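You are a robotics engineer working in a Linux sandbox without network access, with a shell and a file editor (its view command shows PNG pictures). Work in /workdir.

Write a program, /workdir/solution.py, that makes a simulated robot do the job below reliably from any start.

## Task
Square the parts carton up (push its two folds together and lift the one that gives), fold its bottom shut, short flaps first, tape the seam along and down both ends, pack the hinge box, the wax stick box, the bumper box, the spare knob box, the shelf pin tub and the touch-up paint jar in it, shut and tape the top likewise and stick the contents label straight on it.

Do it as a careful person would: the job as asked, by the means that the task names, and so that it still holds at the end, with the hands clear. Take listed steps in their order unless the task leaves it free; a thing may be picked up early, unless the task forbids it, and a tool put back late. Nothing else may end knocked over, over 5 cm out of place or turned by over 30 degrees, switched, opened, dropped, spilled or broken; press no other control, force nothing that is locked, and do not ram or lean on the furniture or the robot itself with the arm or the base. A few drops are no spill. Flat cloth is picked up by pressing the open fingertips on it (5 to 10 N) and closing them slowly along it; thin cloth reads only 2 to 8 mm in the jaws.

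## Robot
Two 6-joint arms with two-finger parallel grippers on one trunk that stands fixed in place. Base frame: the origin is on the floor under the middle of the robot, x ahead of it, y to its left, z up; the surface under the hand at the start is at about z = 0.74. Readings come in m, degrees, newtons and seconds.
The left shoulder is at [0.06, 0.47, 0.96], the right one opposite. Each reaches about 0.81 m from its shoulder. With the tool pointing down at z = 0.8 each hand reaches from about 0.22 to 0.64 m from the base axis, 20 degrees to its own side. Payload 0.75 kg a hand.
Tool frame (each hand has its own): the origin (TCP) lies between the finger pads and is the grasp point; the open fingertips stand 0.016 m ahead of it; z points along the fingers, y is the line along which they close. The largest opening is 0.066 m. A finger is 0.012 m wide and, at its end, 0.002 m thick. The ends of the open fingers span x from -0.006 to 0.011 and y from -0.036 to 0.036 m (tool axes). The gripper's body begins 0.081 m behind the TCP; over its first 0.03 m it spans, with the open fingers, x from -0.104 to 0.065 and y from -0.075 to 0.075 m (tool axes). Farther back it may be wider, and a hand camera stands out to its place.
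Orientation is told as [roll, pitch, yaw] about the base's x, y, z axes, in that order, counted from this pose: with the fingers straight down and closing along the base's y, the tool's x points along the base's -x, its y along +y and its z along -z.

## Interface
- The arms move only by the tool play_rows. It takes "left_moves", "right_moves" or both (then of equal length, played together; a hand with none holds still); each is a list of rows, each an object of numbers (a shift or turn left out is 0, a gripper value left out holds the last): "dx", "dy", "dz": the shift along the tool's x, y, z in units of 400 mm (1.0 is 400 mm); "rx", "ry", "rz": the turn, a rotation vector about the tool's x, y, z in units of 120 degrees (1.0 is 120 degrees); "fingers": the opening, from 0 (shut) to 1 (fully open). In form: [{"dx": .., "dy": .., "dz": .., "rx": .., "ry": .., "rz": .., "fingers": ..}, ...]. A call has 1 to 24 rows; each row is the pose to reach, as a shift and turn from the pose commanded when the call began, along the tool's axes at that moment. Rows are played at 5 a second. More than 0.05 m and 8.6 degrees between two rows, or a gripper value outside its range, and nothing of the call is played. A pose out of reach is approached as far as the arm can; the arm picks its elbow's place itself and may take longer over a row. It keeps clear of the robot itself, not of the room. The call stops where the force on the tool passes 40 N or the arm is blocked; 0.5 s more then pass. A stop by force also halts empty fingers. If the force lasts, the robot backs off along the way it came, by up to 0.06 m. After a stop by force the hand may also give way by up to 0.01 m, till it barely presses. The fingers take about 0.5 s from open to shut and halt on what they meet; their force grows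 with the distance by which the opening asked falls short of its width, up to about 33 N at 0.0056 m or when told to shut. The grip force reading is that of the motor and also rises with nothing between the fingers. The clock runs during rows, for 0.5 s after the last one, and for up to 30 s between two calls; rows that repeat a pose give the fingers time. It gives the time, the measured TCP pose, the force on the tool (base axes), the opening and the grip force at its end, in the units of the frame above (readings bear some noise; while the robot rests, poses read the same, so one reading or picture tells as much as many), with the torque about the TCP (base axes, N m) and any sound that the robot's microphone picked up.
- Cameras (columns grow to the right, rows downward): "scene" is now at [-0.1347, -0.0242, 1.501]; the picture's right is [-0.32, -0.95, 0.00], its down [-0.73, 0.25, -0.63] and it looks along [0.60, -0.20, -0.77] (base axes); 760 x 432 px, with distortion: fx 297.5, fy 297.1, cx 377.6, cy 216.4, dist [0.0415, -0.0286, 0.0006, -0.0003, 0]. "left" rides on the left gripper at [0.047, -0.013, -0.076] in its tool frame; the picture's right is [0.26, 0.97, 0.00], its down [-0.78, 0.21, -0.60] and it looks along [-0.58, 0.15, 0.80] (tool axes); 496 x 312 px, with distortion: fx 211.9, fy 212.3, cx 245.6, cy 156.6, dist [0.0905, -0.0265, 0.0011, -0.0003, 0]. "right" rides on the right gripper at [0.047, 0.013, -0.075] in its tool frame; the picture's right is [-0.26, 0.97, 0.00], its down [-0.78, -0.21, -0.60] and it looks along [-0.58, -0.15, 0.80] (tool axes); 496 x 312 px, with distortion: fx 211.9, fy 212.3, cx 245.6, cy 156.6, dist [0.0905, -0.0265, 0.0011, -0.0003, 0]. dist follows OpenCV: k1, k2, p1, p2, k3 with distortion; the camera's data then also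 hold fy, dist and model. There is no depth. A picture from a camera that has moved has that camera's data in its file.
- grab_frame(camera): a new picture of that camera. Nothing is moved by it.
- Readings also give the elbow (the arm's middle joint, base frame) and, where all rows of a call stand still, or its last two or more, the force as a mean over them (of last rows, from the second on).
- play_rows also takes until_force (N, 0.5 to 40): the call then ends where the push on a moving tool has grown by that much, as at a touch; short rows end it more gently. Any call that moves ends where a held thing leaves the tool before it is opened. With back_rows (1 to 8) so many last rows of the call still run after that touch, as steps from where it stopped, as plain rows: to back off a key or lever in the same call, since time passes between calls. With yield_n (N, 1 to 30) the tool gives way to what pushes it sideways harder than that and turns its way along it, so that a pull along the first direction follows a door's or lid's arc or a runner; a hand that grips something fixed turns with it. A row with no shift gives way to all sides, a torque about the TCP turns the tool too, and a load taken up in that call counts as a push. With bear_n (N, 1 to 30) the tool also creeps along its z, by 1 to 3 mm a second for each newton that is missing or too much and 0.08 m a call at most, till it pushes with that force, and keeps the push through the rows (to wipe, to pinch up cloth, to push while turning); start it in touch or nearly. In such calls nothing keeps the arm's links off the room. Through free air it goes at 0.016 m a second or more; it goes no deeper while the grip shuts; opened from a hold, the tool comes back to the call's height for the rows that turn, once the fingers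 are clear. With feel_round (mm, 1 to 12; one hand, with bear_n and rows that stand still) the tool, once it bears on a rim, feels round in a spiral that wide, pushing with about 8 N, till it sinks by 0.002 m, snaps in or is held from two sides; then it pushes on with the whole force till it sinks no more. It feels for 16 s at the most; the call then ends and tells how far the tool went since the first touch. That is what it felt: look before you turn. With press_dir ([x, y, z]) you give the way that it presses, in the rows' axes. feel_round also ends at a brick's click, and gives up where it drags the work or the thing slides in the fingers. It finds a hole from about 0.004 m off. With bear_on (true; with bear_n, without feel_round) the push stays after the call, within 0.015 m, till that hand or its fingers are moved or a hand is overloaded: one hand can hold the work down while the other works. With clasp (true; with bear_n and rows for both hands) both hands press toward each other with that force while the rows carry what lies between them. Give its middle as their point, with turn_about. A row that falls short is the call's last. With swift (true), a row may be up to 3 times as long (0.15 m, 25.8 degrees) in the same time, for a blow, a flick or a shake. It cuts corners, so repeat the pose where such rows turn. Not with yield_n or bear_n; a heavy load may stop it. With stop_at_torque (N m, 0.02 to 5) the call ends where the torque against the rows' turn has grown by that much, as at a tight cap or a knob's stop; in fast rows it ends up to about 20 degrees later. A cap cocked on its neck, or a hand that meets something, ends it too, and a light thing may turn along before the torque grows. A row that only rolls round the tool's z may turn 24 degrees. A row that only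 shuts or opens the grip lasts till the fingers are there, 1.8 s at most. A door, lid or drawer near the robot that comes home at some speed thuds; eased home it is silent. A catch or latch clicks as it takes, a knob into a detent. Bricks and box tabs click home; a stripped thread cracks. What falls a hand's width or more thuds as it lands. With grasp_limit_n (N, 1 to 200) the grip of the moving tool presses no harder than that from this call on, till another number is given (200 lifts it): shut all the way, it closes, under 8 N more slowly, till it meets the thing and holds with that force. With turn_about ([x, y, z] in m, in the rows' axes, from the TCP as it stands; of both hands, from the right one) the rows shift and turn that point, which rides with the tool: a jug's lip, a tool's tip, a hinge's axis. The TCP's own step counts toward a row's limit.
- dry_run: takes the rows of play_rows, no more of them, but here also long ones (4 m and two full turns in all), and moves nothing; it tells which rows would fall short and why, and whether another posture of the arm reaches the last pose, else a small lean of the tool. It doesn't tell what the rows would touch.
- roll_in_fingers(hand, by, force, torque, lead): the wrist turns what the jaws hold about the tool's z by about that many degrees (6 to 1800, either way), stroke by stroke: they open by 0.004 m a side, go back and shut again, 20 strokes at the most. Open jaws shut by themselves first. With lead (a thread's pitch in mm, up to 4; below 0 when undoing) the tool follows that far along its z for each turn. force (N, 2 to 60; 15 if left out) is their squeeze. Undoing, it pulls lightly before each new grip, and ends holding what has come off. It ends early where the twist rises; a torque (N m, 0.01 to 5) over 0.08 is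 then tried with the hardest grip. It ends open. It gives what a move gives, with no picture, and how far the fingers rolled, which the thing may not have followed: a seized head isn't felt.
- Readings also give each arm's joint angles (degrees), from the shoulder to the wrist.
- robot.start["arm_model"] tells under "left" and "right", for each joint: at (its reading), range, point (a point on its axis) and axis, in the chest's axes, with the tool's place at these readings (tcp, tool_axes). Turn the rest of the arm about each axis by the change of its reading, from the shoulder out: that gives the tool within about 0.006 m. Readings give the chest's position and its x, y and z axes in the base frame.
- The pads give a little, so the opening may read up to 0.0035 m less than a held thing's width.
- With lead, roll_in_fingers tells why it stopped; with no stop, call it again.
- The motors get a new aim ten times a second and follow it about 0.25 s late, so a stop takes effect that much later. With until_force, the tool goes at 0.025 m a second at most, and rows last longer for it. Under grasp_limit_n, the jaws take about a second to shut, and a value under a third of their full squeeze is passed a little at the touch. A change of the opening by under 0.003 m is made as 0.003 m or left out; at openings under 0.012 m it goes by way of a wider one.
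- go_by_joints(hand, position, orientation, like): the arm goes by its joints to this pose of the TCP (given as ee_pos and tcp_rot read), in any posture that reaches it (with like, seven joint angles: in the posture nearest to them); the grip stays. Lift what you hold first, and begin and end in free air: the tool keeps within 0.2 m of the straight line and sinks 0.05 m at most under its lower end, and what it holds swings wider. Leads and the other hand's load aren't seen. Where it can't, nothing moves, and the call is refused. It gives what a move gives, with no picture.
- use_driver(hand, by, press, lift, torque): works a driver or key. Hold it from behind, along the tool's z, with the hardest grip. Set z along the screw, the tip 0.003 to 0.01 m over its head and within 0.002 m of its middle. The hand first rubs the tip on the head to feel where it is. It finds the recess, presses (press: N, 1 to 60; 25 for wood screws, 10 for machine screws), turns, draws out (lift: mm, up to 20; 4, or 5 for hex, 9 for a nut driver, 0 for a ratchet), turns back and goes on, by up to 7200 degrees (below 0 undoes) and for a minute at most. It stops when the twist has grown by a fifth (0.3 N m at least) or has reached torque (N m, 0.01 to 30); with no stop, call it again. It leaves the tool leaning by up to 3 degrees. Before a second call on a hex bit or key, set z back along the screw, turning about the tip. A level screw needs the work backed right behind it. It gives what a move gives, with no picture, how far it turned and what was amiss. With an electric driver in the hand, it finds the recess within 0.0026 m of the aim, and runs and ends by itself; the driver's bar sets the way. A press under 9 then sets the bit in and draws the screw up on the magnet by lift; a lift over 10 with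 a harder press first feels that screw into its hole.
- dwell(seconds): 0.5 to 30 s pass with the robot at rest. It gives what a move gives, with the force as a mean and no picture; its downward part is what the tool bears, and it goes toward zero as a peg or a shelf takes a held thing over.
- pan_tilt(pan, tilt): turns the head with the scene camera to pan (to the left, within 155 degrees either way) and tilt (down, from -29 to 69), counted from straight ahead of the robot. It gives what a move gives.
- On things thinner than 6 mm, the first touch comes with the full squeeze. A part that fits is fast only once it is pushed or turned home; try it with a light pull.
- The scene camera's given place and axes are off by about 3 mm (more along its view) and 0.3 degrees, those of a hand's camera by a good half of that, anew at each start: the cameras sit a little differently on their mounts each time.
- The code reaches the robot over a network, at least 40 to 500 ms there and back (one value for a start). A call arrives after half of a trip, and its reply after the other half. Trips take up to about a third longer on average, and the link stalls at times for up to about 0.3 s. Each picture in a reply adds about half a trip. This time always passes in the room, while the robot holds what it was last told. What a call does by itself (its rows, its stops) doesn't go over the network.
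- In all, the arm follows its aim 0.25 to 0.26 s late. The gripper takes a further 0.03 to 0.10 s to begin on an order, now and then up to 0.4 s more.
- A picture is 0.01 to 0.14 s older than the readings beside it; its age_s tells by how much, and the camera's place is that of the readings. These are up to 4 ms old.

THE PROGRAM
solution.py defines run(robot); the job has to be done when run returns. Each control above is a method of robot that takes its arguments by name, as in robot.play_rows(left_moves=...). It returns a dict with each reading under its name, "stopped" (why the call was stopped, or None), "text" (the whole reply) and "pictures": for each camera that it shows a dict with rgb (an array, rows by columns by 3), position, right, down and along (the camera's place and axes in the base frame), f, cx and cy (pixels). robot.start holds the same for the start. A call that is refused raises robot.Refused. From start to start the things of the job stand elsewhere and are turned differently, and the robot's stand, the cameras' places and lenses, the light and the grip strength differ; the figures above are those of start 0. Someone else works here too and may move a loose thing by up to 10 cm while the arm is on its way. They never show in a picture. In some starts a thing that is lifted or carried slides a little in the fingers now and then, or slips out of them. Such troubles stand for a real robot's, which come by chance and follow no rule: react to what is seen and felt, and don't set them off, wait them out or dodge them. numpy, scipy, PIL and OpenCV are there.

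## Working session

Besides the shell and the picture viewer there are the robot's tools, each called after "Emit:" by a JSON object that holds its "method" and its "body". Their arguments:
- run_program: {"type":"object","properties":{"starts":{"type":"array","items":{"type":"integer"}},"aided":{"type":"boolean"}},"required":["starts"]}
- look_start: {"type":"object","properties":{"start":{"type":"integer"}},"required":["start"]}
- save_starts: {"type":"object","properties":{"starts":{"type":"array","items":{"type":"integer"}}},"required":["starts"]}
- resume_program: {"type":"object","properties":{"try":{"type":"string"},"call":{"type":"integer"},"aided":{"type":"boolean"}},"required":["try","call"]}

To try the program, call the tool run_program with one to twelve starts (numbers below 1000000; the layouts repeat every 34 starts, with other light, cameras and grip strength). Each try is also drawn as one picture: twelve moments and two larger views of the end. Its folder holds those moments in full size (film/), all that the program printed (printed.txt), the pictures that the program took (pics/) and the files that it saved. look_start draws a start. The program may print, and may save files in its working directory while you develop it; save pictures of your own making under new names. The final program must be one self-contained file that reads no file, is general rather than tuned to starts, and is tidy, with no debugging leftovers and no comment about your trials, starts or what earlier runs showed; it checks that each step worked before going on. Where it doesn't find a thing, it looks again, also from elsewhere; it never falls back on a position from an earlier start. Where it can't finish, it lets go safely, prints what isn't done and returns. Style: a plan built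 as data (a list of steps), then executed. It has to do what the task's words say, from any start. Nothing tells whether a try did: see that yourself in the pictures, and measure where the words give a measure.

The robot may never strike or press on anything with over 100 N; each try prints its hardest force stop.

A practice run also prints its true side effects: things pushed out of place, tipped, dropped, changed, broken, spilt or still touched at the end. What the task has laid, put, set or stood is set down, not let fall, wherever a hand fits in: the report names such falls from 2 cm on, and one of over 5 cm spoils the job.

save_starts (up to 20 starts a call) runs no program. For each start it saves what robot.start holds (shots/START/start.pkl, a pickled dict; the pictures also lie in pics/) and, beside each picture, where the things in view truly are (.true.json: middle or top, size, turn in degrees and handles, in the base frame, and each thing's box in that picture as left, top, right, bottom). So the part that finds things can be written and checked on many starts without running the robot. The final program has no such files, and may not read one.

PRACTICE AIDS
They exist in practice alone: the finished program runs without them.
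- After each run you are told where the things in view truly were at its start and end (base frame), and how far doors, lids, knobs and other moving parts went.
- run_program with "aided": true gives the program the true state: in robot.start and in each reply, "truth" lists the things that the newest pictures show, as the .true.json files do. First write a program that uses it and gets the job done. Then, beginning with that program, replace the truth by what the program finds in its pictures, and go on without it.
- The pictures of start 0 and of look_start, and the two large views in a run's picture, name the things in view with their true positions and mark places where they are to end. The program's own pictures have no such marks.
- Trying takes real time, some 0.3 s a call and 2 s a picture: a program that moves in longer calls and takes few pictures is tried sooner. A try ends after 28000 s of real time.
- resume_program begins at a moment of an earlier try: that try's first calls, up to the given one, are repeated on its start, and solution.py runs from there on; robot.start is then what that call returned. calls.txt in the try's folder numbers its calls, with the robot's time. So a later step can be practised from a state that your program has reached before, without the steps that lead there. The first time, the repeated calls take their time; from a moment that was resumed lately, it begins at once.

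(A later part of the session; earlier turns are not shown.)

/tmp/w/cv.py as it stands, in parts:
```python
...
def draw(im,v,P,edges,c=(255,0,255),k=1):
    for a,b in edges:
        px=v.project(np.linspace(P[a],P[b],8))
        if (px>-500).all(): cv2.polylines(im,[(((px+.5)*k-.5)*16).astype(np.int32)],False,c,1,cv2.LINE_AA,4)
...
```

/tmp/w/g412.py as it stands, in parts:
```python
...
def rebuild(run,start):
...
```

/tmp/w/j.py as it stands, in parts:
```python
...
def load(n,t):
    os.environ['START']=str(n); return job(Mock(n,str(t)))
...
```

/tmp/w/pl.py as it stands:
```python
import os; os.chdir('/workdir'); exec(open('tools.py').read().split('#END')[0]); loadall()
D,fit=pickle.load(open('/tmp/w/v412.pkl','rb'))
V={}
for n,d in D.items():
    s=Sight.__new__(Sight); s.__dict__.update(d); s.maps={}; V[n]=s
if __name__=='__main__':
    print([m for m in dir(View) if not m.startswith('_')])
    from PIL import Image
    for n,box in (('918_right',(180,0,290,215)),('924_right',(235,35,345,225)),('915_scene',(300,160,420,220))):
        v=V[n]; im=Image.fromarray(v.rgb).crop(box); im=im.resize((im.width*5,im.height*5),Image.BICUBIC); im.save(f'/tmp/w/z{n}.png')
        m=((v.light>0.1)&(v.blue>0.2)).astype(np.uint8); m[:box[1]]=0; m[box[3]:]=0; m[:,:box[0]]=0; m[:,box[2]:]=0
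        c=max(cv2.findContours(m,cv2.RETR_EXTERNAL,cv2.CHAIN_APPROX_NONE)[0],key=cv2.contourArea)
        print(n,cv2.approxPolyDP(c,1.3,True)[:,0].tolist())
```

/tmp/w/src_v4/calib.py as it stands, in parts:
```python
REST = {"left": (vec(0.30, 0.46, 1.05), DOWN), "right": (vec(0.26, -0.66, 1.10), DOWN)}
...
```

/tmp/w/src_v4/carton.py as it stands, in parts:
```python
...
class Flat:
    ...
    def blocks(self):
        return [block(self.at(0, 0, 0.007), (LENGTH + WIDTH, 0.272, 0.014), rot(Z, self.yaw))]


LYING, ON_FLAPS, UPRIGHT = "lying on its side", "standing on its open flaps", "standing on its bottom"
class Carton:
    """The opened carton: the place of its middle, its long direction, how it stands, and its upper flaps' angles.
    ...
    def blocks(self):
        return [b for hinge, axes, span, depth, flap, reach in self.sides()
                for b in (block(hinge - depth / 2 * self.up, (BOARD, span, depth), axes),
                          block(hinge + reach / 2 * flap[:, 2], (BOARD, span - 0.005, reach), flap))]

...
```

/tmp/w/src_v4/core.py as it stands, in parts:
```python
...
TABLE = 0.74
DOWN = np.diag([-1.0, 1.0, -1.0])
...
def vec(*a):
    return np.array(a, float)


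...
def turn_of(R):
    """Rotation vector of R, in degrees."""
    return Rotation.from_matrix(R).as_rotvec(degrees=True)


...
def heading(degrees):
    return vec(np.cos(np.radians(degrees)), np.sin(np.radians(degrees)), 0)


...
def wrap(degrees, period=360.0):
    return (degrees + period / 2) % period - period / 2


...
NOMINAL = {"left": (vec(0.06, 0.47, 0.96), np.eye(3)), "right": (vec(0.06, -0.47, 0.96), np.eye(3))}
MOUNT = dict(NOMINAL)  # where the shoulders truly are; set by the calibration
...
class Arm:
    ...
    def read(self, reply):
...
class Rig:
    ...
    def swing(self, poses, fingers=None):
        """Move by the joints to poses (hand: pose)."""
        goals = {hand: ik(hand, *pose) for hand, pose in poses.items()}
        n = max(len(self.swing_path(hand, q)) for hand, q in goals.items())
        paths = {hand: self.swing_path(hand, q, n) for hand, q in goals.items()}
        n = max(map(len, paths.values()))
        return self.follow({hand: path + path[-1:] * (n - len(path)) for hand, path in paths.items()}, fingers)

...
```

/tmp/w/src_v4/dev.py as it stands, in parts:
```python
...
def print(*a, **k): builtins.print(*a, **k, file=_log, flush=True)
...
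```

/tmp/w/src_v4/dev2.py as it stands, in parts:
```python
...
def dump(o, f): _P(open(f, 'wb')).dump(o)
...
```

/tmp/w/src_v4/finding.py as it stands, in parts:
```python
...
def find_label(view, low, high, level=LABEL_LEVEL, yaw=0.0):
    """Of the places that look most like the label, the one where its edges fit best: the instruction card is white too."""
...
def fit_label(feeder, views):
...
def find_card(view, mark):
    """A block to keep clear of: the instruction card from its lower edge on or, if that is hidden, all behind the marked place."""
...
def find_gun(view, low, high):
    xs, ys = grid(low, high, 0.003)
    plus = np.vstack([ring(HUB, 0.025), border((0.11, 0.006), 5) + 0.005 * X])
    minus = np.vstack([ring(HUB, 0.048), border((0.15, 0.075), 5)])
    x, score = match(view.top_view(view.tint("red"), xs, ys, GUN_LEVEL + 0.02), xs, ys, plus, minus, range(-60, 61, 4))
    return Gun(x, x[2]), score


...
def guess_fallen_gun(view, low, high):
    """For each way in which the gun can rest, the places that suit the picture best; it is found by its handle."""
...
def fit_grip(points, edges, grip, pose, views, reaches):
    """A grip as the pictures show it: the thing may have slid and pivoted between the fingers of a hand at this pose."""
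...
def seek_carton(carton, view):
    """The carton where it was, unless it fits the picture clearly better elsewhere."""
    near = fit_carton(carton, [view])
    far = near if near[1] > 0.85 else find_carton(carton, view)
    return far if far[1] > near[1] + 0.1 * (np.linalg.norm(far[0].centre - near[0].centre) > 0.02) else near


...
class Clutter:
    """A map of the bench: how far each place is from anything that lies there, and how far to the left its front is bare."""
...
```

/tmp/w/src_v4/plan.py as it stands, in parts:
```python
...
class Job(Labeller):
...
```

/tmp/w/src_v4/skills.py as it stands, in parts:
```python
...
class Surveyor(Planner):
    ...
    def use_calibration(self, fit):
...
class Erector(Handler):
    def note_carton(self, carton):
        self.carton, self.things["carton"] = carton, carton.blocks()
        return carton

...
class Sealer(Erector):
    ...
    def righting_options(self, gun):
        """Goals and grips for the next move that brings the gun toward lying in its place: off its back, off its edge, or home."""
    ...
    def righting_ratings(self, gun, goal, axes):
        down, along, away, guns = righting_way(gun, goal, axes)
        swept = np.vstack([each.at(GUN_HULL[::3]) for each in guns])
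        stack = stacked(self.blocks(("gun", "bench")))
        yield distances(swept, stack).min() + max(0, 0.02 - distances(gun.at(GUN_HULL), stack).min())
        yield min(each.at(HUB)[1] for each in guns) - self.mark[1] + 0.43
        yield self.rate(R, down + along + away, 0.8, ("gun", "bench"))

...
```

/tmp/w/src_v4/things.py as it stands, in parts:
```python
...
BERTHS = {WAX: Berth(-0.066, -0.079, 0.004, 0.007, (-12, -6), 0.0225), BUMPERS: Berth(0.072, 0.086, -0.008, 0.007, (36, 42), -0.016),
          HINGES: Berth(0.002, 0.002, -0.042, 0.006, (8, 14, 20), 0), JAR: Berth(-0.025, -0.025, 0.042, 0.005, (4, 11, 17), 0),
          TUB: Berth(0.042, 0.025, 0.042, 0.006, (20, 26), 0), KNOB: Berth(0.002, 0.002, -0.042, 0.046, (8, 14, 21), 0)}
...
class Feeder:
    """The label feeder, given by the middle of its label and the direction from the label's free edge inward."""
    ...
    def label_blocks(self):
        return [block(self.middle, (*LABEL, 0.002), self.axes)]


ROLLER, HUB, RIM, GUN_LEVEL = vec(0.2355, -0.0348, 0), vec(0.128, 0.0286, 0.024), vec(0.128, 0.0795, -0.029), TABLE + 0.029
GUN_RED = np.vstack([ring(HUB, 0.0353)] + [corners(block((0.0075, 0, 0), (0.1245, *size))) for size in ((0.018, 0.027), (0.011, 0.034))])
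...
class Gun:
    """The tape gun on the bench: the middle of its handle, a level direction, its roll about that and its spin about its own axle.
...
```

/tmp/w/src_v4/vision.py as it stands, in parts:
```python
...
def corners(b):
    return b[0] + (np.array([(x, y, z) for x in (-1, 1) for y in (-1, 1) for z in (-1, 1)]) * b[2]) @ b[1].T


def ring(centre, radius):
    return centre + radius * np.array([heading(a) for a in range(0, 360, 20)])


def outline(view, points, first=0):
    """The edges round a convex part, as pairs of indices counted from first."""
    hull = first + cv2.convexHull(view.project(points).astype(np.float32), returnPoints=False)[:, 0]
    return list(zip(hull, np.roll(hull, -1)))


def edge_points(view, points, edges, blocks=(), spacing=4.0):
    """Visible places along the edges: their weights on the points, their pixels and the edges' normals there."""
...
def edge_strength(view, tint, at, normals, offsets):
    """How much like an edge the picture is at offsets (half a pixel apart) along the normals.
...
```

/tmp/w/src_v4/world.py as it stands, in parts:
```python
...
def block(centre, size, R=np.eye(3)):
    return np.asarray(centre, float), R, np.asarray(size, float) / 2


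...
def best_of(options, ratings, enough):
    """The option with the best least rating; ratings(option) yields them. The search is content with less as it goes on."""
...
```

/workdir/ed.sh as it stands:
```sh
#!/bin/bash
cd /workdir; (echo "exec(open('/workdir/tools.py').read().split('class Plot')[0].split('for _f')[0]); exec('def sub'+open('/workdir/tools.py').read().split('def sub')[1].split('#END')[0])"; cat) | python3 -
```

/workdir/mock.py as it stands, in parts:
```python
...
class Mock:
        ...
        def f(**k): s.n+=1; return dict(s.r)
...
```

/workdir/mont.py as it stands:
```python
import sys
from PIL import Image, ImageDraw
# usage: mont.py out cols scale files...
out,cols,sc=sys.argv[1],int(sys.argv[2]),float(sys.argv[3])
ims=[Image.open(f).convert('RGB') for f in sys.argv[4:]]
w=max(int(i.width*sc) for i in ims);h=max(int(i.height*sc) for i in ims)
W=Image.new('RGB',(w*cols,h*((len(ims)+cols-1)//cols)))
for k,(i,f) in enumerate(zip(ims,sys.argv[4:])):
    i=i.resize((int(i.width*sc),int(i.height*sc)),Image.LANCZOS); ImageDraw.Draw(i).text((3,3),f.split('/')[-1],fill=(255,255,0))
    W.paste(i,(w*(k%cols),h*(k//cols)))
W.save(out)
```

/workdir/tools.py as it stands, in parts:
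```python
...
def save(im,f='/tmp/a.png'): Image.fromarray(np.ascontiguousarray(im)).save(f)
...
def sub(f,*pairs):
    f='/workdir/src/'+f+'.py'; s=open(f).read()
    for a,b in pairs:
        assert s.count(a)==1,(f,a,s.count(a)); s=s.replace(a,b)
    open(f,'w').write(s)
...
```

```bash
cd /workdir; ./ed.sh <<'E'
sub('things',
('''GUN_RED = np.vstack([ring(HUB, 0.0353)] + [corners(block((0.0075, 0, 0), (0.1245, *size))) for size in ((0.018, 0.027), (0.011, 0.034))])
GUN_ROLL = np.vstack([ring(HUB * [1, 1, side], 0.0525) for side in (1, -1)])
GUN_HULL = np.vstack([GUN_ROLL * [1, 1, 0.029 / 0.024], GUN_RED[18:], corners(block(ROLLER, (0.025, 0.025, 0.05)))])
''','''GUN_HANDLE = np.vstack([corners(block((0.0075, 0, 0), (0.1245, *size))) for size in ((0.018, 0.027), (0.011, 0.034))])
GUN_ROLL = np.vstack([ring(HUB * [1, 1, side], 0.0525) for side in (1, -1)])
GUN_PLATE = np.array([(x, y, -0.029) for x, y in ((0.054, 0.041), (0.054, -0.015), (0.237, -0.036), (0.244, -0.028), (0.16, 0.041))])
GUN_HULL = np.vstack([GUN_ROLL * [1, 1, 0.029 / 0.024], GUN_HANDLE, corners(block(ROLLER, (0.025, 0.025, 0.05)))])
'''))
sub('finding',
('''def gun_edges(view, points):
    return [("red", outline(view, points[:18]) + outline(view, points[18:], 18))]


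def fallen_gun_edges(view, points):
    return [("orange", outline(view, points[:36])), ("red", outline(view, points[36:], 36))]


def fit_gun(gun, views, blocks=()):
    def moved(x):
        return Gun(x, wrap(x[2]), gun.roll, gun.spin)

    points, edges = (np.vstack([GUN_ROLL, GUN_RED[18:]]), fallen_gun_edges) if gun.roll else (GUN_RED, gun_edges)
''','''def gun_outlines(roll=0):
    """Points of the parts that show when the gun is rolled so far, and a function that gives their edges in a view."""
    if roll == 180:
        hub = ring(HUB * [1, 1, -1], 0.0353)
        parts = [("grey", GUN_PLATE), ("orange", GUN_ROLL[GUN_ROLL[:, 1] > 0.04]), ("red", hub[hub[:, 1] > 0.04]), ("red", GUN_HANDLE)]
    else:
        parts = [("orange", GUN_ROLL) if roll else ("red", ring(HUB, 0.0353)), ("red", GUN_HANDLE)]
    ends = np.cumsum([0] + [len(points) for _, points in parts])

    def edges(view, points):
        return [(tint, outline(view, points[first:last], first)) for (tint, _), first, last in zip(parts, ends, ends[1:])]

    return np.vstack([points for _, points in parts]), edges


def fit_gun(gun, views, blocks=()):
    def moved(x):
        return Gun(x, wrap(x[2]), gun.roll, gun.spin)

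    points, edges = gun_outlines(gun.roll)
'''),
('''        parts = ("red", 1.1 * bar + 0.005 * X, 1), ("orange", ring(HUB * [1, 1, 0], 0.045), 0.6), ("red", 0.2 * bar - 0.078 * X, -0.5)
''','''        head = ("grey", (GUN_PLATE + GUN_PLATE.mean(0)) / 2) if gun.roll == 180 else ("orange", ring(HUB * [1, 1, 0], 0.045))
        parts = ("red", 1.1 * bar + 0.005 * X, 1), (*head, 0.6), ("red", 0.2 * bar - 0.078 * X, -0.5)
'''))
sub('skills',('fit_grip(GUN_RED, gun_edges, self.gun_grip','fit_grip(*gun_outlines(), self.gun_grip'))
E
cat > /tmp/w/g2.py <<'E'
exec(open('/tmp/w/pl.py').read().split("if __name__")[0])
K=Carton(vec(.461,-.104,0)-.085*heading(22),-68,UPRIGHT,(90,90))
K,s=seek_carton(K,V['915_scene']); print(K.centre,K.yaw,s)
region=((0.15,fit['mark'][1]-0.55),(0.8,0.15))
for second in (None,'918_right','921_right','924_right'):
    views=[V['915_scene']]+([V[second]] if second else [])
    fits=[fit_gun(g,views,K.blocks()) for v in views for g in guess_fallen_gun(v,*region)]
    print(second,[(g.roll,g.spin,round(g.yaw),g.handle.round(3).tolist(),round(s,2)) for g,s in sorted(fits,key=lambda f:-f[1])[:8]])
E
python3 /tmp/w/g2.py; cat tools.py | head -60
```

```text
[ 0.3791 -0.138   0.792 ] -68.04779031539772 0.9830508474576272
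None [(90, 7, -143, [0.352, -0.429, 0.76], 0.49), (90, 7, -148, [0.361, -0.421, 0.76], 0.48), (-90, -21, -156, [0.353, -0.413, 0.773], 0.48), (0, 0, -139, [0.359, -0.412, 0.769], 0.48), (-90, -21, -157, [0.354, -0.413, 0.773], 0.47), (90, 7, -149, [0.362, -0.42, 0.76], 0.46), (0, 0, -140, [0.36, -0.412, 0.769], 0.45), (0, 0, -139, [0.36, -0.412, 0.769], 0.45)]
918_right [(180, 0, 43, [0.352, -0.427, 0.769], 0.63), (180, 0, 43, [0.352, -0.427, 0.769], 0.6), (180, 0, 43, [0.352, -0.427, 0.769], 0.58), (180, 0, 43, [0.352, -0.427, 0.769], 0.58), (180, 0, 43, [0.352, -0.427, 0.769], 0.58), (180, 0, 43, [0.351, -0.428, 0.769], 0.56), (0, 0, -136, [0.351, -0.426, 0.769], 0.44), (90, 7, -138, [0.349, -0.421, 0.76], 0.44)]
921_right [(-90, 47, -11, [0.245, -0.357, 0.906], 0.5), (90, 7, -143, [0.352, -0.429, 0.76], 0.49), (90, 7, -148, [0.362, -0.42, 0.76], 0.48), (90, 7, -148, [0.361, -0.421, 0.76], 0.48), (-90, -21, -156, [0.354, -0.413, 0.773], 0.48), (0, 0, -139, [0.359, -0.412, 0.769], 0.48), (-90, -21, -157, [0.354, -0.413, 0.773], 0.47), (0, 0, -140, [0.36, -0.412, 0.769], 0.45)]
924_right [(180, 0, 43, [0.352, -0.428, 0.769], 0.56), (180, 0, 44, [0.352, -0.428, 0.769], 0.55), (0, 0, 44, [0.351, -0.428, 0.769], 0.54), (180, 0, 44, [0.353, -0.427, 0.769], 0.53), (180, 0, 44, [0.353, -0.427, 0.769], 0.52), (180, 0, 44, [0.353, -0.427, 0.769], 0.52), (180, 0, 44, [0.353, -0.427, 0.769], 0.52), (0, 0, -136, [0.362, -0.418, 0.769], 0.5)]
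import pickle,json,glob,sys,os
from PIL import Image
for _f in ('core','cam'): exec(open(f'/workdir/src/{_f}.py').read())
def loadpic(f):
    d=json.load(open(f.replace('.png','.json'))); d['rgb']=np.array(Image.open(f).convert('RGB')); return d
def truth0(s): return {t['name']:t for c in('left','right','scene') for t in json.load(open(f'/workdir/shots/{s}/pics/000_{c}.true.json'))['things']}
def save(im,f='/tmp/a.png'): Image.fromarray(np.ascontiguousarray(im)).save(f)
def lastrun(k=1): return sorted(glob.glob('/workdir/runs/*/'))[-k]
np.set_printoptions(precision=4,suppress=True,linewidth=170)
def joints_of(h,r): return np.radians(np.delete(r[h+'_joint angles'],2))*([-1,1,1,-1,1,-1] if h=='left' else 1)
def loadview(f):
    v=View.__new__(View); v.__dict__.update(pickle.load(open(f,'rb'))); return v
class Plot:
    C=dict(b=(0,0,255),orange=(255,110,0),y=(210,190,0),g=(0,160,0),c=(0,200,220),k=(0,0,0),brown=(190,140,140),r=(255,0,0))
    def __init__(s,x,y,w=520,h=400,step=.5):
        s.x,s.y,s.w,s.h=x,y,w,h; s.im=np.full((h,w,3),255,np.uint8)
        for v in np.arange(np.ceil(x[0]/step)*step,x[1],step): u=int(s.px(v,0)[0]); s.im[:,u]=220; cv2.putText(s.im,f'{v:g}',(u,h-4),0,.4,(0,0,0))
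        for v in np.arange(np.ceil(y[0]/step)*step,y[1],step): u=min(h-1,int(s.px(0,v)[1])); s.im[u]=220; cv2.putText(s.im,f'{v:g}',(2,u),0,.4,(0,0,0))
    def px(s,a,b): return (a-s.x[0])/(s.x[1]-s.x[0])*s.w,(s.y[1]-b)/(s.y[1]-s.y[0])*s.h
    def plot(s,a,b,_=None,c='k',ms=1):
        for u,v in zip(*s.px(np.array(a),np.array(b))): cv2.circle(s.im,(int(u),int(v)),ms-1,s.C[c],-1)
def loadall():
    for f in ('world','calib','vision','carton','things','finding','ways'): exec(compile(open(f'/workdir/src/{f}.py').read(),f,'exec'),globals())
def mkview(d): v=View.__new__(View); v.__dict__.update(d); return v
def draw(im,v,P,edges,c=(255,0,255),k=1):
    for a,b in edges:
        px=v.project(np.linspace(P[a],P[b],8))
        if (px>-500).all(): cv2.polylines(im,[(((px+.5)*k-.5)*16).astype(np.int32)],False,c,1,cv2.LINE_AA,4)
NOB=(np.array([[0,0,5.]]),np.array([.01]))
def calviews(s):
    S,mark=pickle.load(open(f'/workdir/runs/073_start{s}/shots.pkl','rb')); f=pickle.load(open(f'/workdir/cache/cal{s}.pkl','rb')); MOUNT.update(f['mount']); out=[]
    for cam,d,q in S:
        v=mkview(d)
        if q is not None: v.carry(fk(cam,q,NOMINAL),fk(cam,q+f['offset'][cam])); q=q+f['offset'][cam]
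        v.p,v.R=v.adjusted(f['camera'][cam]); out.append(Sight(v,NOB if q is None else arm_balls(cam,q,.066)))
    return out
def shotview(s):
    r=pickle.load(open(f'/workdir/shots/{s}/start.pkl','rb')); B=[arm_balls(h,joints_of(h,r),.066) for h in HANDS]
    return Sight(View(r['pictures']['scene']),[np.concatenate(p) for p in zip(*B)])
def sub(f,*pairs):
    f='/workdir/src/'+f+'.py'; s=open(f).read()
    for a,b in pairs:
        assert s.count(a)==1,(f,a,s.count(a)); s=s.replace(a,b)
    open(f,'w').write(s)
def cut(f,a,b,new):
    f='/workdir/src/'+f+'.py'; s=open(f).read(); i=s.index(a); j=s.index(b,i+1) if b else len(s); open(f,'w').write(s[:i]+new+s[j:])
#END
def surveyviews(s):
    old=pickle.load(open(f'/workdir/runs/073_start{s}/fit.pkl','rb')); f=pickle.load(open(f'/workdir/cache/cal{s}.pkl','rb')); MOUNT.update(f['mount']); out=[]
    B=[arm_balls(h,ik(h,*REST[h]),.066) for h in HANDS]; B=[np.concatenate(p) for p in zip(*B)]
    for cam,d,q,T in pickle.load(open(f'/workdir/runs/073_start{s}/views.pkl','rb'))[:3]:
        v=mkview(d); fx=old['fix'][cam]; v.R=v.R@turned(fx[3:]).T; v.p=v.p-v.R@fx[:3]/1000; v.p,v.R=v.adjusted(f['camera'][cam]); out.append(Sight(v,B))
    return out,f
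```

```bash
cd /workdir; cat > /tmp/w/g3.py <<'E'
exec(open('/tmp/w/pl.py').read().split("if __name__")[0])
K=Carton(vec(.3791,-.138,0),-68.05,UPRIGHT,(90,90))
g,s=fit_gun(Gun(vec(.352,-.427),43,180,0),[V['915_scene'],V['918_right']],K.blocks()); print(g.handle,g.yaw,s)
P,edges=gun_outlines(180); P=g.at(P)
for n,box in (('918_right',(180,0,290,215)),('924_right',(235,35,345,225)),('915_scene',(300,160,420,220))):
    v=V[n]; k=4; im=np.array(Image.fromarray(v.rgb).resize((v.width*k,v.height*k),Image.BICUBIC))
    for tint,pairs in edges(v,P):
        draw(im,v,P,pairs,(0,0,255),k)
        w,at,nor=edge_points(v,P,pairs,K.blocks()); off=np.arange(-3,3.1,.5); st=edge_strength(v,tint,at,nor,off)
        print(n,tint,len(at),(st.max(1)>.17).mean().round(2),(st[:,4:9].max(1)>.17).mean().round(2))
        for a,nn,q in zip(at,nor,st):
            cv2.circle(im,tuple(((a+nn*off[q.argmax()]+.5)*k).astype(int).tolist()),2,(0,200,0) if q.max()>.17 else (255,0,255),-1)
    save(im[box[1]*k:box[3]*k,box[0]*k:box[2]*k],f'/tmp/w/z{n}.png')
E
python3 /tmp/w/g3.py; python3 mont.py /tmp/w/m.png 3 1 /tmp/w/z918_right.png /tmp/w/z924_right.png /tmp/w/z915_scene.png
```

```text
[ 0.3518 -0.4267  0.769 ] 43.13393640745858 0.5887096774193549
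918_right grey 64 0.84 0.81
918_right orange 28 0.89 0.89
918_right red 16 1.0 1.0
918_right red 55 0.84 0.84
924_right grey 55 0.85 0.78
924_right orange 30 0.97 0.53
924_right red 15 1.0 1.0
924_right red 47 0.85 0.85
915_scene grey 30 0.57 0.4
915_scene orange 18 0.0 0.0
915_scene red 11 0.0 0.0
915_scene red 26 0.77 0.73
```

View /tmp/w/m.png

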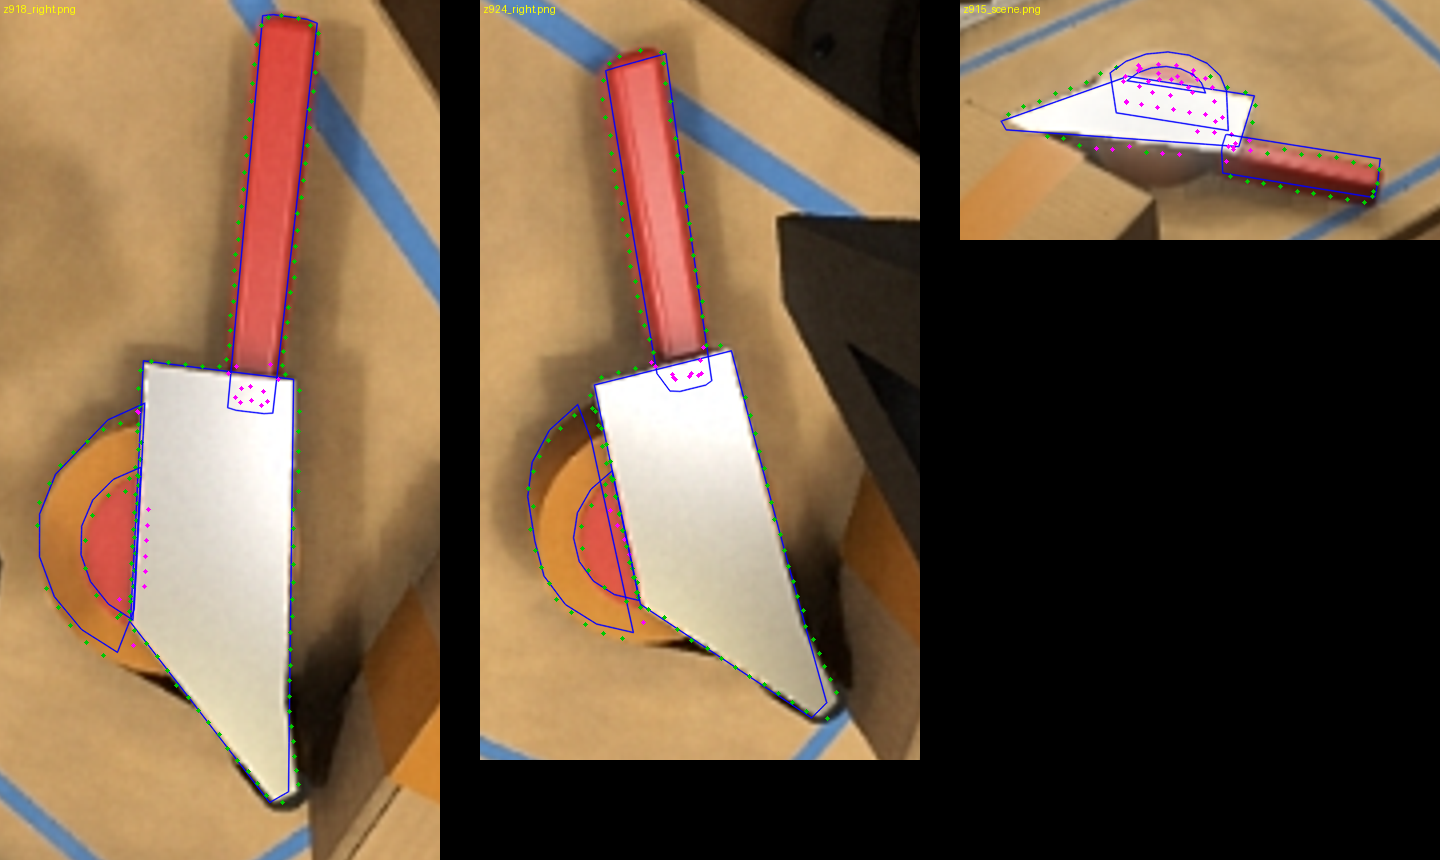

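```bash
cd /workdir; cat > /tmp/w/g4.py <<'E'
exec(open('/tmp/w/pl.py').read().split("if __name__")[0])
K=Carton(vec(.3791,-.138,0),-68.05,UPRIGHT,(90,90))
old=gun_outlines
def make(parts):
    ends = np.cumsum([0] + [len(points) for _, points in parts])
    def edges(view, points):
        return [(tint, outline(view, points[first:last], first)) for (tint, _), first, last in zip(parts, ends, ends[1:])]
    return np.vstack([points for _, points in parts]), edges
hub = ring(HUB * [1, 1, -1], 0.0353); H=np.minimum(GUN_HANDLE,[.054,1,1])
for tint in ('grey','white','bright','any'):
  for extra in ([],[('red',hub[hub[:,1]>.04])]):
    gun_outlines=lambda roll=0: make([(tint,GUN_PLATE),('red',H)]+extra) if roll==180 else old(roll)
    out=[]
    for names in (['915_scene'],['915_scene','918_right'],['915_scene','924_right'],['915_scene','921_right'],['918_right'],['924_right']):
        g,s=fit_gun(Gun(vec(.355,-.425),45,180,0),[V[n] for n in names],K.blocks()); out.append(f'{s:.2f} ({g.handle[0]:.3f} {g.handle[1]:.3f} {g.yaw:.0f})')
    print(tint,len(extra),*out)
E
python3 /tmp/w/g4.py
```

```text
grey 0 0.61 (0.347 -0.423 40) 0.64 (0.351 -0.426 43) 0.65 (0.352 -0.428 43) 0.59 (0.350 -0.422 42) 0.79 (0.352 -0.426 43) 0.84 (0.352 -0.429 44)
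grey 1 0.51 (0.347 -0.423 40) 0.59 (0.352 -0.426 43) 0.61 (0.352 -0.428 44) 0.52 (0.350 -0.422 42) 0.82 (0.352 -0.427 43) 0.81 (0.352 -0.428 44)
white 0 0.74 (0.346 -0.423 41) 0.76 (0.352 -0.426 43) 0.77 (0.352 -0.428 44) 0.73 (0.347 -0.423 41) 0.93 (0.352 -0.426 43) 0.94 (0.352 -0.428 44)
white 1 0.62 (0.346 -0.423 41) 0.72 (0.352 -0.426 43) 0.72 (0.352 -0.428 43) 0.64 (0.347 -0.423 41) 0.95 (0.352 -0.426 43) 0.90 (0.352 -0.428 44)
bright 0 0.93 (0.348 -0.422 41) 0.82 (0.352 -0.426 43) 0.79 (0.352 -0.427 44) 0.82 (0.347 -0.424 41) 0.93 (0.353 -0.426 44) 0.79 (0.352 -0.427 44)
bright 1 0.77 (0.348 -0.422 41) 0.77 (0.352 -0.426 43) 0.75 (0.352 -0.427 44) 0.72 (0.347 -0.424 41) 0.88 (0.353 -0.426 43) 0.82 (0.353 -0.427 44)
any 0 0.91 (0.348 -0.422 41) 0.85 (0.352 -0.426 43) 0.88 (0.352 -0.428 43) 0.92 (0.347 -0.423 42) 0.99 (0.352 -0.426 43) 0.93 (0.352 -0.428 44)
any 1 0.76 (0.348 -0.422 41) 0.80 (0.352 -0.426 43) 0.81 (0.352 -0.428 43) 0.81 (0.347 -0.423 42) 0.96 (0.352 -0.426 43) 0.91 (0.352 -0.428 44)
```

```bash
cd /workdir; ./ed.sh <<'E'
sub('finding',
('''        hub = ring(HUB * [1, 1, -1], 0.0353)
        parts = [("grey", GUN_PLATE), ("orange", GUN_ROLL[GUN_ROLL[:, 1] > 0.04]), ("red", hub[hub[:, 1] > 0.04]), ("red", GUN_HANDLE)]
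''','''        parts = [("white", GUN_PLATE), ("red", np.minimum(GUN_HANDLE, (GUN_PLATE[0, 0], 1, 1)))]
'''),
('("grey", (GUN_PLATE + GUN_PLATE.mean(0)) / 2)','("white", (GUN_PLATE + GUN_PLATE.mean(0)) / 2)'))
E
python3 /tmp/w/g2.py; ls runs/097_start139/views runs/095_start139/views | tr '\n' ' '; P=runs/095_start139/pics; ls $P/*.png | sed 's/.*\///' | sort -n | tr '\n' ' '; python3 mont.py /tmp/w/m.png 2 1 $P/633_scene.png $P/641_right.png $P/644_right.png $P/647_right.png
```

```text
[ 0.3791 -0.138   0.792 ] -68.04779031539772 0.9830508474576272
None [(180, 0, 41, [0.346, -0.423, 0.769], 0.81), (180, 0, 41, [0.346, -0.423, 0.769], 0.69), (180, 0, 41, [0.342, -0.426, 0.769], 0.57), (90, 7, -143, [0.352, -0.429, 0.76], 0.49), (90, 7, -148, [0.361, -0.421, 0.76], 0.48), (-90, -21, -156, [0.353, -0.413, 0.773], 0.48), (0, 0, -139, [0.359, -0.412, 0.769], 0.48), (-90, -21, -157, [0.354, -0.413, 0.773], 0.47)]
918_right [(180, 0, 43, [0.352, -0.426, 0.769], 0.77), (180, 0, 43, [0.352, -0.426, 0.769], 0.77), (180, 0, 43, [0.352, -0.426, 0.769], 0.76), (180, 0, 43, [0.352, -0.426, 0.769], 0.76), (180, 0, 43, [0.352, -0.426, 0.769], 0.76), (180, 0, 43, [0.346, -0.431, 0.769], 0.53), (0, 0, -136, [0.351, -0.426, 0.769], 0.44), (90, 7, -138, [0.349, -0.421, 0.76], 0.44)]
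921_right [(180, 0, 41, [0.347, -0.423, 0.769], 0.77), (180, 0, 41, [0.347, -0.423, 0.769], 0.73), (180, 0, 41, [0.347, -0.423, 0.769], 0.73), (-90, 47, -11, [0.245, -0.357, 0.906], 0.5), (90, 7, -143, [0.352, -0.429, 0.76], 0.49), (90, 7, -148, [0.362, -0.42, 0.76], 0.48), (90, 7, -148, [0.361, -0.421, 0.76], 0.48), (-90, -21, -156, [0.354, -0.413, 0.773], 0.48)]
924_right [(180, 0, 43, [0.352, -0.428, 0.769], 0.81), (180, 0, 43, [0.352, -0.428, 0.769], 0.78), (180, 0, 44, [0.352, -0.428, 0.769], 0.77), (180, 0, 44, [0.352, -0.428, 0.769], 0.77), (180, 0, 44, [0.352, -0.428, 0.769], 0.77), (180, 0, 43, [0.352, -0.428, 0.769], 0.76), (0, 0, 44, [0.351, -0.428, 0.769], 0.54), (0, 0, -136, [0.362, -0.418, 0.769], 0.5)]
runs/095_start139/views: 0327s.pkl 0330s.pkl 0334r.pkl 0337r.pkl 0340r.pkl 0343s.pkl 0344s.pkl 0345s.pkl 0349s.pkl 0353r.pkl 0356r.pkl 0359r.pkl 0363s.pkl 0366s.pkl 0370r.pkl 0373r.pkl 0376r.pkl 0379s.pkl 0380s.pkl 0381s.pkl 0385s.pkl 0389r.pkl 0392r.pkl 0395r.pkl 0399s.pkl 0402s.pkl 0406r.pkl 0409r.pkl 0412r.pkl 0415s.pkl 0416s.pkl 0417s.pkl 0421s.pkl 0424r.pkl 0427r.pkl 0430r.pkl 0434s.pkl 0437s.pkl 0441r.pkl 0444r.pkl 0447r.pkl 0450s.pkl 0451s.pkl 0452s.pkl 0456s.pkl 0460r.pkl 0463r.pkl 0466r.pkl 0470s.pkl 0473s.pkl 0476r.pkl 0479r.pkl 0482r.pkl 0485s.pkl 0486s.pkl 0487s.pkl 0491s.pkl 0495r.pkl 0498r.pkl 0501r.pkl 0505s.pkl 0508s.pkl 0511r.pkl 0514r.pkl 0517r.pkl 0520s.pkl 0524s.pkl 0528r.pkl 0531r.pkl 0534r.pkl 0538s.pkl 0541s.pkl 0545r.pkl 0548r.pkl 0551r.pkl 0554s.pkl 0558s.pkl 0562r.pkl 0565r.pkl 0568r.pkl 0572s.pkl 0575s.pkl 0579r.pkl 0582r.pkl 0585r.pkl 0588s.pkl  runs/097_start139/views: 0335s.pkl 0338s.pkl 0341s.pkl 0344r.pkl 0347r.pkl 0350r.pkl 0353s.pkl 0354s.pkl 0355s.pkl 0359s.pkl 0362r.pkl 0365r.pkl 0368r.pkl 0382s.pkl 0394s.pkl 0395s.pkl 0400s.pkl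 0404r.pkl 0410r.pkl 0418s.pkl 0420s.pkl 0423s.pkl 0424r.pkl 0427s.pkl 0447r.pkl 0448s.pkl 0469r.pkl 0470s.pkl 0480s.pkl 0486r.pkl 0489l.pkl 0493s.pkl 406_scene.png 409_scene.png 413_right.png 416_right.png 419_right.png 422_scene.png 423_scene.png 424_scene.png 428_scene.png 432_right.png 435_right.png 438_right.png 442_scene.png 445_scene.png 449_right.png 452_right.png 455_right.png 458_scene.png 459_scene.png 460_scene.png 464_scene.png 468_right.png 471_right.png 474_right.png 478_scene.png 481_scene.png 485_right.png 488_right.png 491_right.png 494_scene.png 495_scene.png 496_scene.png 500_scene.png 503_right.png 506_right.png 509_right.png 513_scene.png 516_scene.png 520_right.png 523_right.png 526_right.png 529_scene.png 530_scene.png 531_scene.png 535_scene.png 539_right.png 542_right.png 545_right.png 549_scene.png 552_scene.png 555_right.png 558_right.png 561_right.png 564_scene.png 565_scene.png 566_scene.png 570_scene.png 574_right.png 577_right.png 580_right.png 584_scene.png 587_scene.png 590_right.png 593_right.png 596_right.png 599_scene.png 603_scene.png 607_right.png 610_right.png 613_right.png 617_scene.png 620_scene.png 624_right.png 627_right.png 630_right.png 633_scene.png 637_scene.png 641_right.png 644_right.png 647_right.png 651_scene.png 654_scene.png 658_right.png 661_right.png 664_right.png 667_scene.png 669_scene.png 
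```

View /tmp/w/m.png

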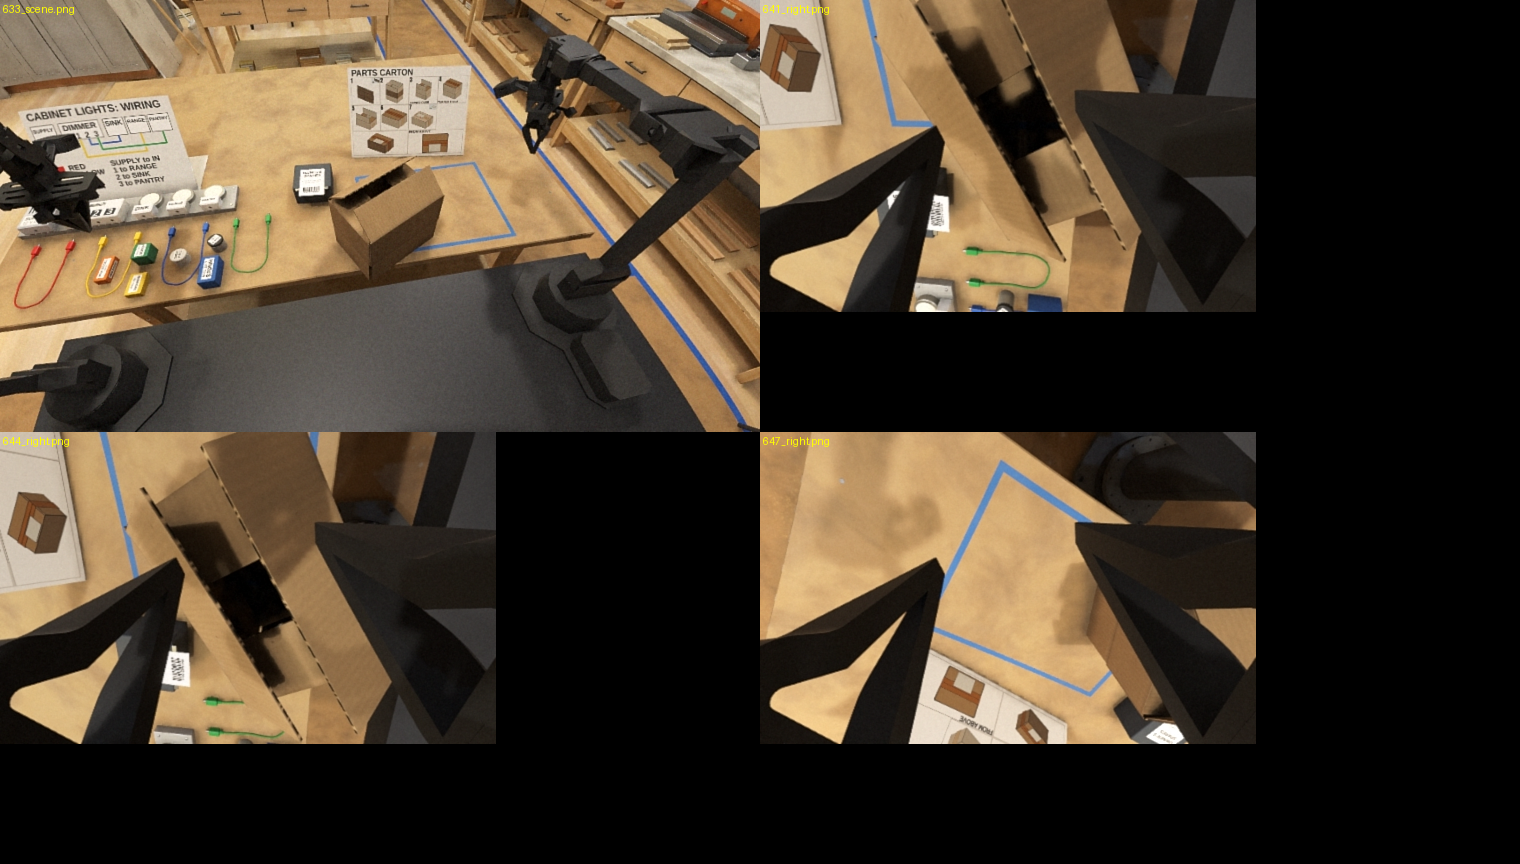

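```bash
cd /workdir; cat > /tmp/w/st412.py <<'E'
import os; os.chdir('/workdir')
exec(open('/tmp/w/g412.py').read().split("if __name__")[0])
fit,best=rebuild('116_start412',412); P='runs/116_start412/pics/'
mark=vec(*fit['mark'],TABLE)
a,b=best(P+'078_scene.png'),best(P+'081_scene.png')
clutter=Clutter([a,b],mark); card=find_card(b,mark)
v=best(P+'087_scene.png'); gun,sc=find_gun(v,(0.18,-1.05),(0.85,mark[1]-.1)); gun,s=fit_gun(gun,[v]); print(gun.handle,gun.yaw,sc,s)
v=best(P+'084_scene.png'); f,sc=find_label(v,(0.35,mark[1]+.17),(0.8,mark[1]+.65)); f,s=fit_label(f,[v]); print(f.middle,f.yaw,sc,s)
pickle.dump(dict(fit=fit,clutter=clutter.__dict__,card=card,gun=(gun.handle,gun.yaw),feeder=f.__dict__),open('/workdir/cache/st412.pkl','wb'))
E
python3 /tmp/w/st412.py
cat >> src/dev2.py <<'E'
def takeover412(robot):
    st = pickle.load(open('/workdir/cache/st412.pkl', 'rb')); MOUNT.update(NOMINAL)
    g = Job(robot); g.n = 0; g.fresh = {}; g.use_calibration(st['fit'])
    g.clutter = Clutter.__new__(Clutter); g.clutter.__dict__.update(st['clutter']); g.things['card'] = [st['card']]
    g.feeder = Feeder.__new__(Feeder); g.feeder.__dict__.update(st['feeder']); g.things.update(feeder=g.feeder.blocks(), label=g.feeder.label_blocks())
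    g.gun = g.gun_home = Gun(*st['gun']); g.packed = list(BERTHS); g.lost = set(); g.taped = UPRIGHT
    g.note_carton(Carton(vec(.3791, -.138, 0), -68.05, UPRIGHT, (90, 90)))
    return g
E
cat > /tmp/w/r412.py <<'E'
import os,time; os.makedirs('/tmp/mock',exist_ok=True)
src=open('/workdir/mock.py').read().split("os.makedirs('/tmp/mock'")[0]; exec(src)
os.chdir('/tmp/mock'); exec(open('/workdir/hdr.py').read())
import builtins
g=takeover412(Mock(412)); g.swing(REST,{L:1,R:1}); P=builtins.print
if __name__=='__main__':
    gun=Gun(vec(.352,-.426),43,180,0); g.things['gun']=gun.blocks(); t=time.time()
    rating,move=best_of(g.righting_options(gun),lambda m:g.righting_ratings(gun,*m),.008)
    P(rating,move[0].handle,move[0].yaw,move[0].roll,turn_of(move[1]@DOWN).round(),list(g.righting_ratings(gun,*move)),time.time()-t)
E
python3 /tmp/w/r412.py; grep -n "def best_of" -A22 src/*.py | head -40; grep -n "def places_round" -A8 src/*.py
```

```text
{'left': np.int64(7), 'right': np.int64(7), 'scene': np.int64(3)} [ 0.4778 -0.3961]
[ 0.404  -0.7644  0.769 ] 8.836572221725419 0.854585587978363 0.975
[ 0.5888 -0.0459  0.815 ] 0.2226916030328203 0.7727610468864441 1.0
0.010767252980072587 [ 0.39   -0.6561  0.8251] 0.0 -105 [  18.    7. -136.] [np.float64(0.02), np.float64(0.14140000000000003), 0.010767252980072587] 0.0641622543334961
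src/world.py:104:def best_of(options, ratings, enough):
src/world.py-105-    """The option with the best least rating; ratings(option) yields them. The search is content with less as it goes on."""
src/world.py-106-    best = -0.5, None
src/world.py-107-    for count, option in enumerate(options):
src/world.py-108-        least = np.inf
src/world.py-109-        for rating in ratings(option):
src/world.py-110-            least = min(least, rating)
src/world.py-111-            if least <= best[0]:
src/world.py-112-                break
src/world.py-113-        else:
src/world.py-114-            best = least, option
src/world.py-115-        if best[0] >= enough * 0.997 ** count:
src/world.py-116-            break
src/world.py-117-    if count > 6 or not isinstance(option, int): print('  best', round(best[0], 4), count)  # DEV
src/world.py-118-    return best
src/world.py-119-
src/world.py-120-
src/world.py-121-def places_round(x, y, yaw, reach, turns):
src/world.py-122-    """Places and yaws near these, the nearest first."""
src/world.py-123-    options = [(dx, dy, turn) for dx in np.arange(reach[0], reach[1], 0.012) for dy in np.arange(reach[2], reach[3], 0.015) for turn in turns]
src/world.py-124-    return [(vec(x + dx, y + dy, TABLE), yaw + turn) for dx, dy, turn in sorted(options, key=lambda o: np.linalg.norm(o * vec(1, 1, 0.003)))]
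src/world.py-125-
src/world.py-126-
src/world.py:121:def places_round(x, y, yaw, reach, turns):
src/world.py-122-    """Places and yaws near these, the nearest first."""
src/world.py-123-    options = [(dx, dy, turn) for dx in np.arange(reach[0], reach[1], 0.012) for dy in np.arange(reach[2], reach[3], 0.015) for turn in turns]
src/world.py-124-    return [(vec(x + dx, y + dy, TABLE), yaw + turn) for dx, dy, turn in sorted(options, key=lambda o: np.linalg.norm(o * vec(1, 1, 0.003)))]
src/world.py-125-
src/world.py-126-
src/world.py-127-class Planner(Rig):
src/world.py-128-    """A rig that knows what stands around it."""
src/world.py-129-
```

```bash
cd /workdir; grep -n "    def follow" -A32 src/core.py; grep -n "    def glide" -A22 src/world.py;  grep -n "    def make_ready" -A25 src/world.py; grep -n "    def let_go" -A10 src/*.py | head -30; grep -n "Slipped" src/{core,world,skills}.py
```

```text
353:    def follow(self, paths, fingers=None, start=None, pushes=None):
354-        """Follow joint paths (hand: list of joint vectors) of equal length."""
355-        poses = {}
356-        for hand, path in paths.items():
357-            arm = self.arm[hand]
358-            push = pushes[hand] if pushes else [np.zeros(3)] * len(path)
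359-            poses[hand] = arm.commands(path, (start or {}).get(hand, arm.goal), push)
360-            arm.goal, arm.push = path[-1], push[-1]
361-        return self.send(poses, fingers or {})
362-
363-    def trace(self, ways, step=0.03, turn=6.5, fingers=None):
364-        """Move straight through waypoints, both hands in step. A waypoint is a pose, with or without a force to exert."""
365-        dense, pushes = {hand: [] for hand in ways}, {hand: [] for hand in ways}
366-        last = {hand: (*self.target(hand), self.arm[hand].push) for hand in ways}
367-        for k in range(len(next(iter(ways.values())))):
368-            new = {hand: (*ways[hand][k], np.zeros(3))[:3] for hand in ways}
369-            n = max(max(steps_needed(last[hand], new[hand], step, turn), int(np.linalg.norm(new[hand][2] - last[hand][2]) / 3))
370-                    for hand in ways)
371-            for hand in ways:
372-                dense[hand] += [between(last[hand], new[hand], (i + 1) / n) for i in range(n)]
373-                pushes[hand] += list(np.linspace(last[hand][2], new[hand][2], n + 1)[1:])
374-            last = new
375-        paths = {hand: joints_along(hand, dense[hand], self.arm[hand].goal) for hand in ways}
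376-        return self.follow(paths, fingers, pushes=pushes)
377-
378-    def go(self, hand, p, R=None, fingers=None, step=0.03):
379-        return self.trace({hand: [(p, self.target(hand)[1] if R is None else R)]}, step, fingers={hand: fingers})
380-
381-    def swing_path(self, hand, q, least=1):
382-        q0 = self.arm[hand].goal
383-        n = max(least, int(np.degrees(np.abs(q - q0).max()) / 9) + 1)
384-        while True:
385-            path = [q0 + (q - q0) * k / n for k in range(n + 1)]
245:    def glide(self, hand, pose):
246-        """If there is room, carry what the hand holds to the pose by a low way: straight, or bowed a little."""
247-        start, room = self.target(hand), self.gauge(hand)
248-        p, R = between(start, pose, 0.5)
249-        for up, back in product((0, 0.05, 0.1), (0, 0.04, -0.04, 0.08, 0.12)):
250-            way = [(p + up * Z - back * X, R), pose[:2]]
251-            try:
252-                path = joints_along(hand, densify([start] + way), self.arm[hand].goal)
253-            except OutOfReach:
254-                continue
255-            if min(map(joint_margin, path)) > 3 and min(map(room, path)) > 0.018:
256-                print('  glide', up, back)  # DEV
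257-                self.trace({hand: way})
258-                return
259-
260-    def view_from(self, hand, eye, point):
261-        """Take a picture of a point with a hand's camera from about the place `eye`."""
262-        now, room, options = self.arm[hand].goal, self.gauge(hand, FULL_OPENING), []
263-        along = unit(point - eye)
264-        for spin in range(0, 360, 20):
265-            R = rot(along, spin) @ frame(along, np.cross(Z + 0.01 * X, along)) @ frame(CAMERA_AXIS[hand], Y).T
266-            try:
267-                first = ik(hand, eye - R @ CAMERA_PLACE[hand], R)
239:    def make_ready(self, hand, poses, fingers=None):
240-        """Go to the first of the poses, in the wrist posture that can follow them all."""
241-        now = self.arm[hand].goal
242-        _, path = max(postures_for(hand, poses), key=lambda f: min(f[0], 10) - np.abs(f[1][0] - now).sum())
243-        self.transfer(hand, path[0], fingers)
244-
245-    def glide(self, hand, pose):
246-        """If there is room, carry what the hand holds to the pose by a low way: straight, or bowed a little."""
247-        start, room = self.target(hand), self.gauge(hand)
248-        p, R = between(start, pose, 0.5)
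249-        for up, back in product((0, 0.05, 0.1), (0, 0.04, -0.04, 0.08, 0.12)):
250-            way = [(p + up * Z - back * X, R), pose[:2]]
251-            try:
252-                path = joints_along(hand, densify([start] + way), self.arm[hand].goal)
253-            except OutOfReach:
254-                continue
255-            if min(map(joint_margin, path)) > 3 and min(map(room, path)) > 0.018:
256-                print('  glide', up, back)  # DEV
257-                self.trace({hand: way})
258-                return
259-
260-    def view_from(self, hand, eye, point):
261-        """Take a picture of a point with a hand's camera from about the place `eye`."""
262-        now, room, options = self.arm[hand].goal, self.gauge(hand, FULL_OPENING), []
263-        along = unit(point - eye)
264-        for spin in range(0, 360, 20):
src/core.py:421:    def let_go(self, hand):
src/core.py-422-        self.held[hand], self.arm[hand].load, self.arm[hand].point = None, NO_LOAD, np.zeros(3)
src/core.py-423-
src/core.py-424-    def settle(self, hand, within=0.002, tries=3):
src/core.py-425-        """In free air: work off what is left between the target and the measured pose."""
src/core.py-426-        arm = self.arm[hand]
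src/core.py-427-        for attempt in range(tries):
src/core.py-428-            (p, R), (p1, R1) = arm.pose, arm.target
src/core.py-429-            if np.linalg.norm(p1 - p) < within and np.linalg.norm(turn_of(R1 @ R.T)) < 0.7:
src/core.py-430-                break
src/core.py-431-            q = arm.q
src/core.py:31:class Slipped(Trouble):
src/core.py:419:                raise Slipped(f"something slipped out of the {hand} hand")
src/skills.py:209:            raise Slipped(f"something slipped out of the {hand} hand")
```

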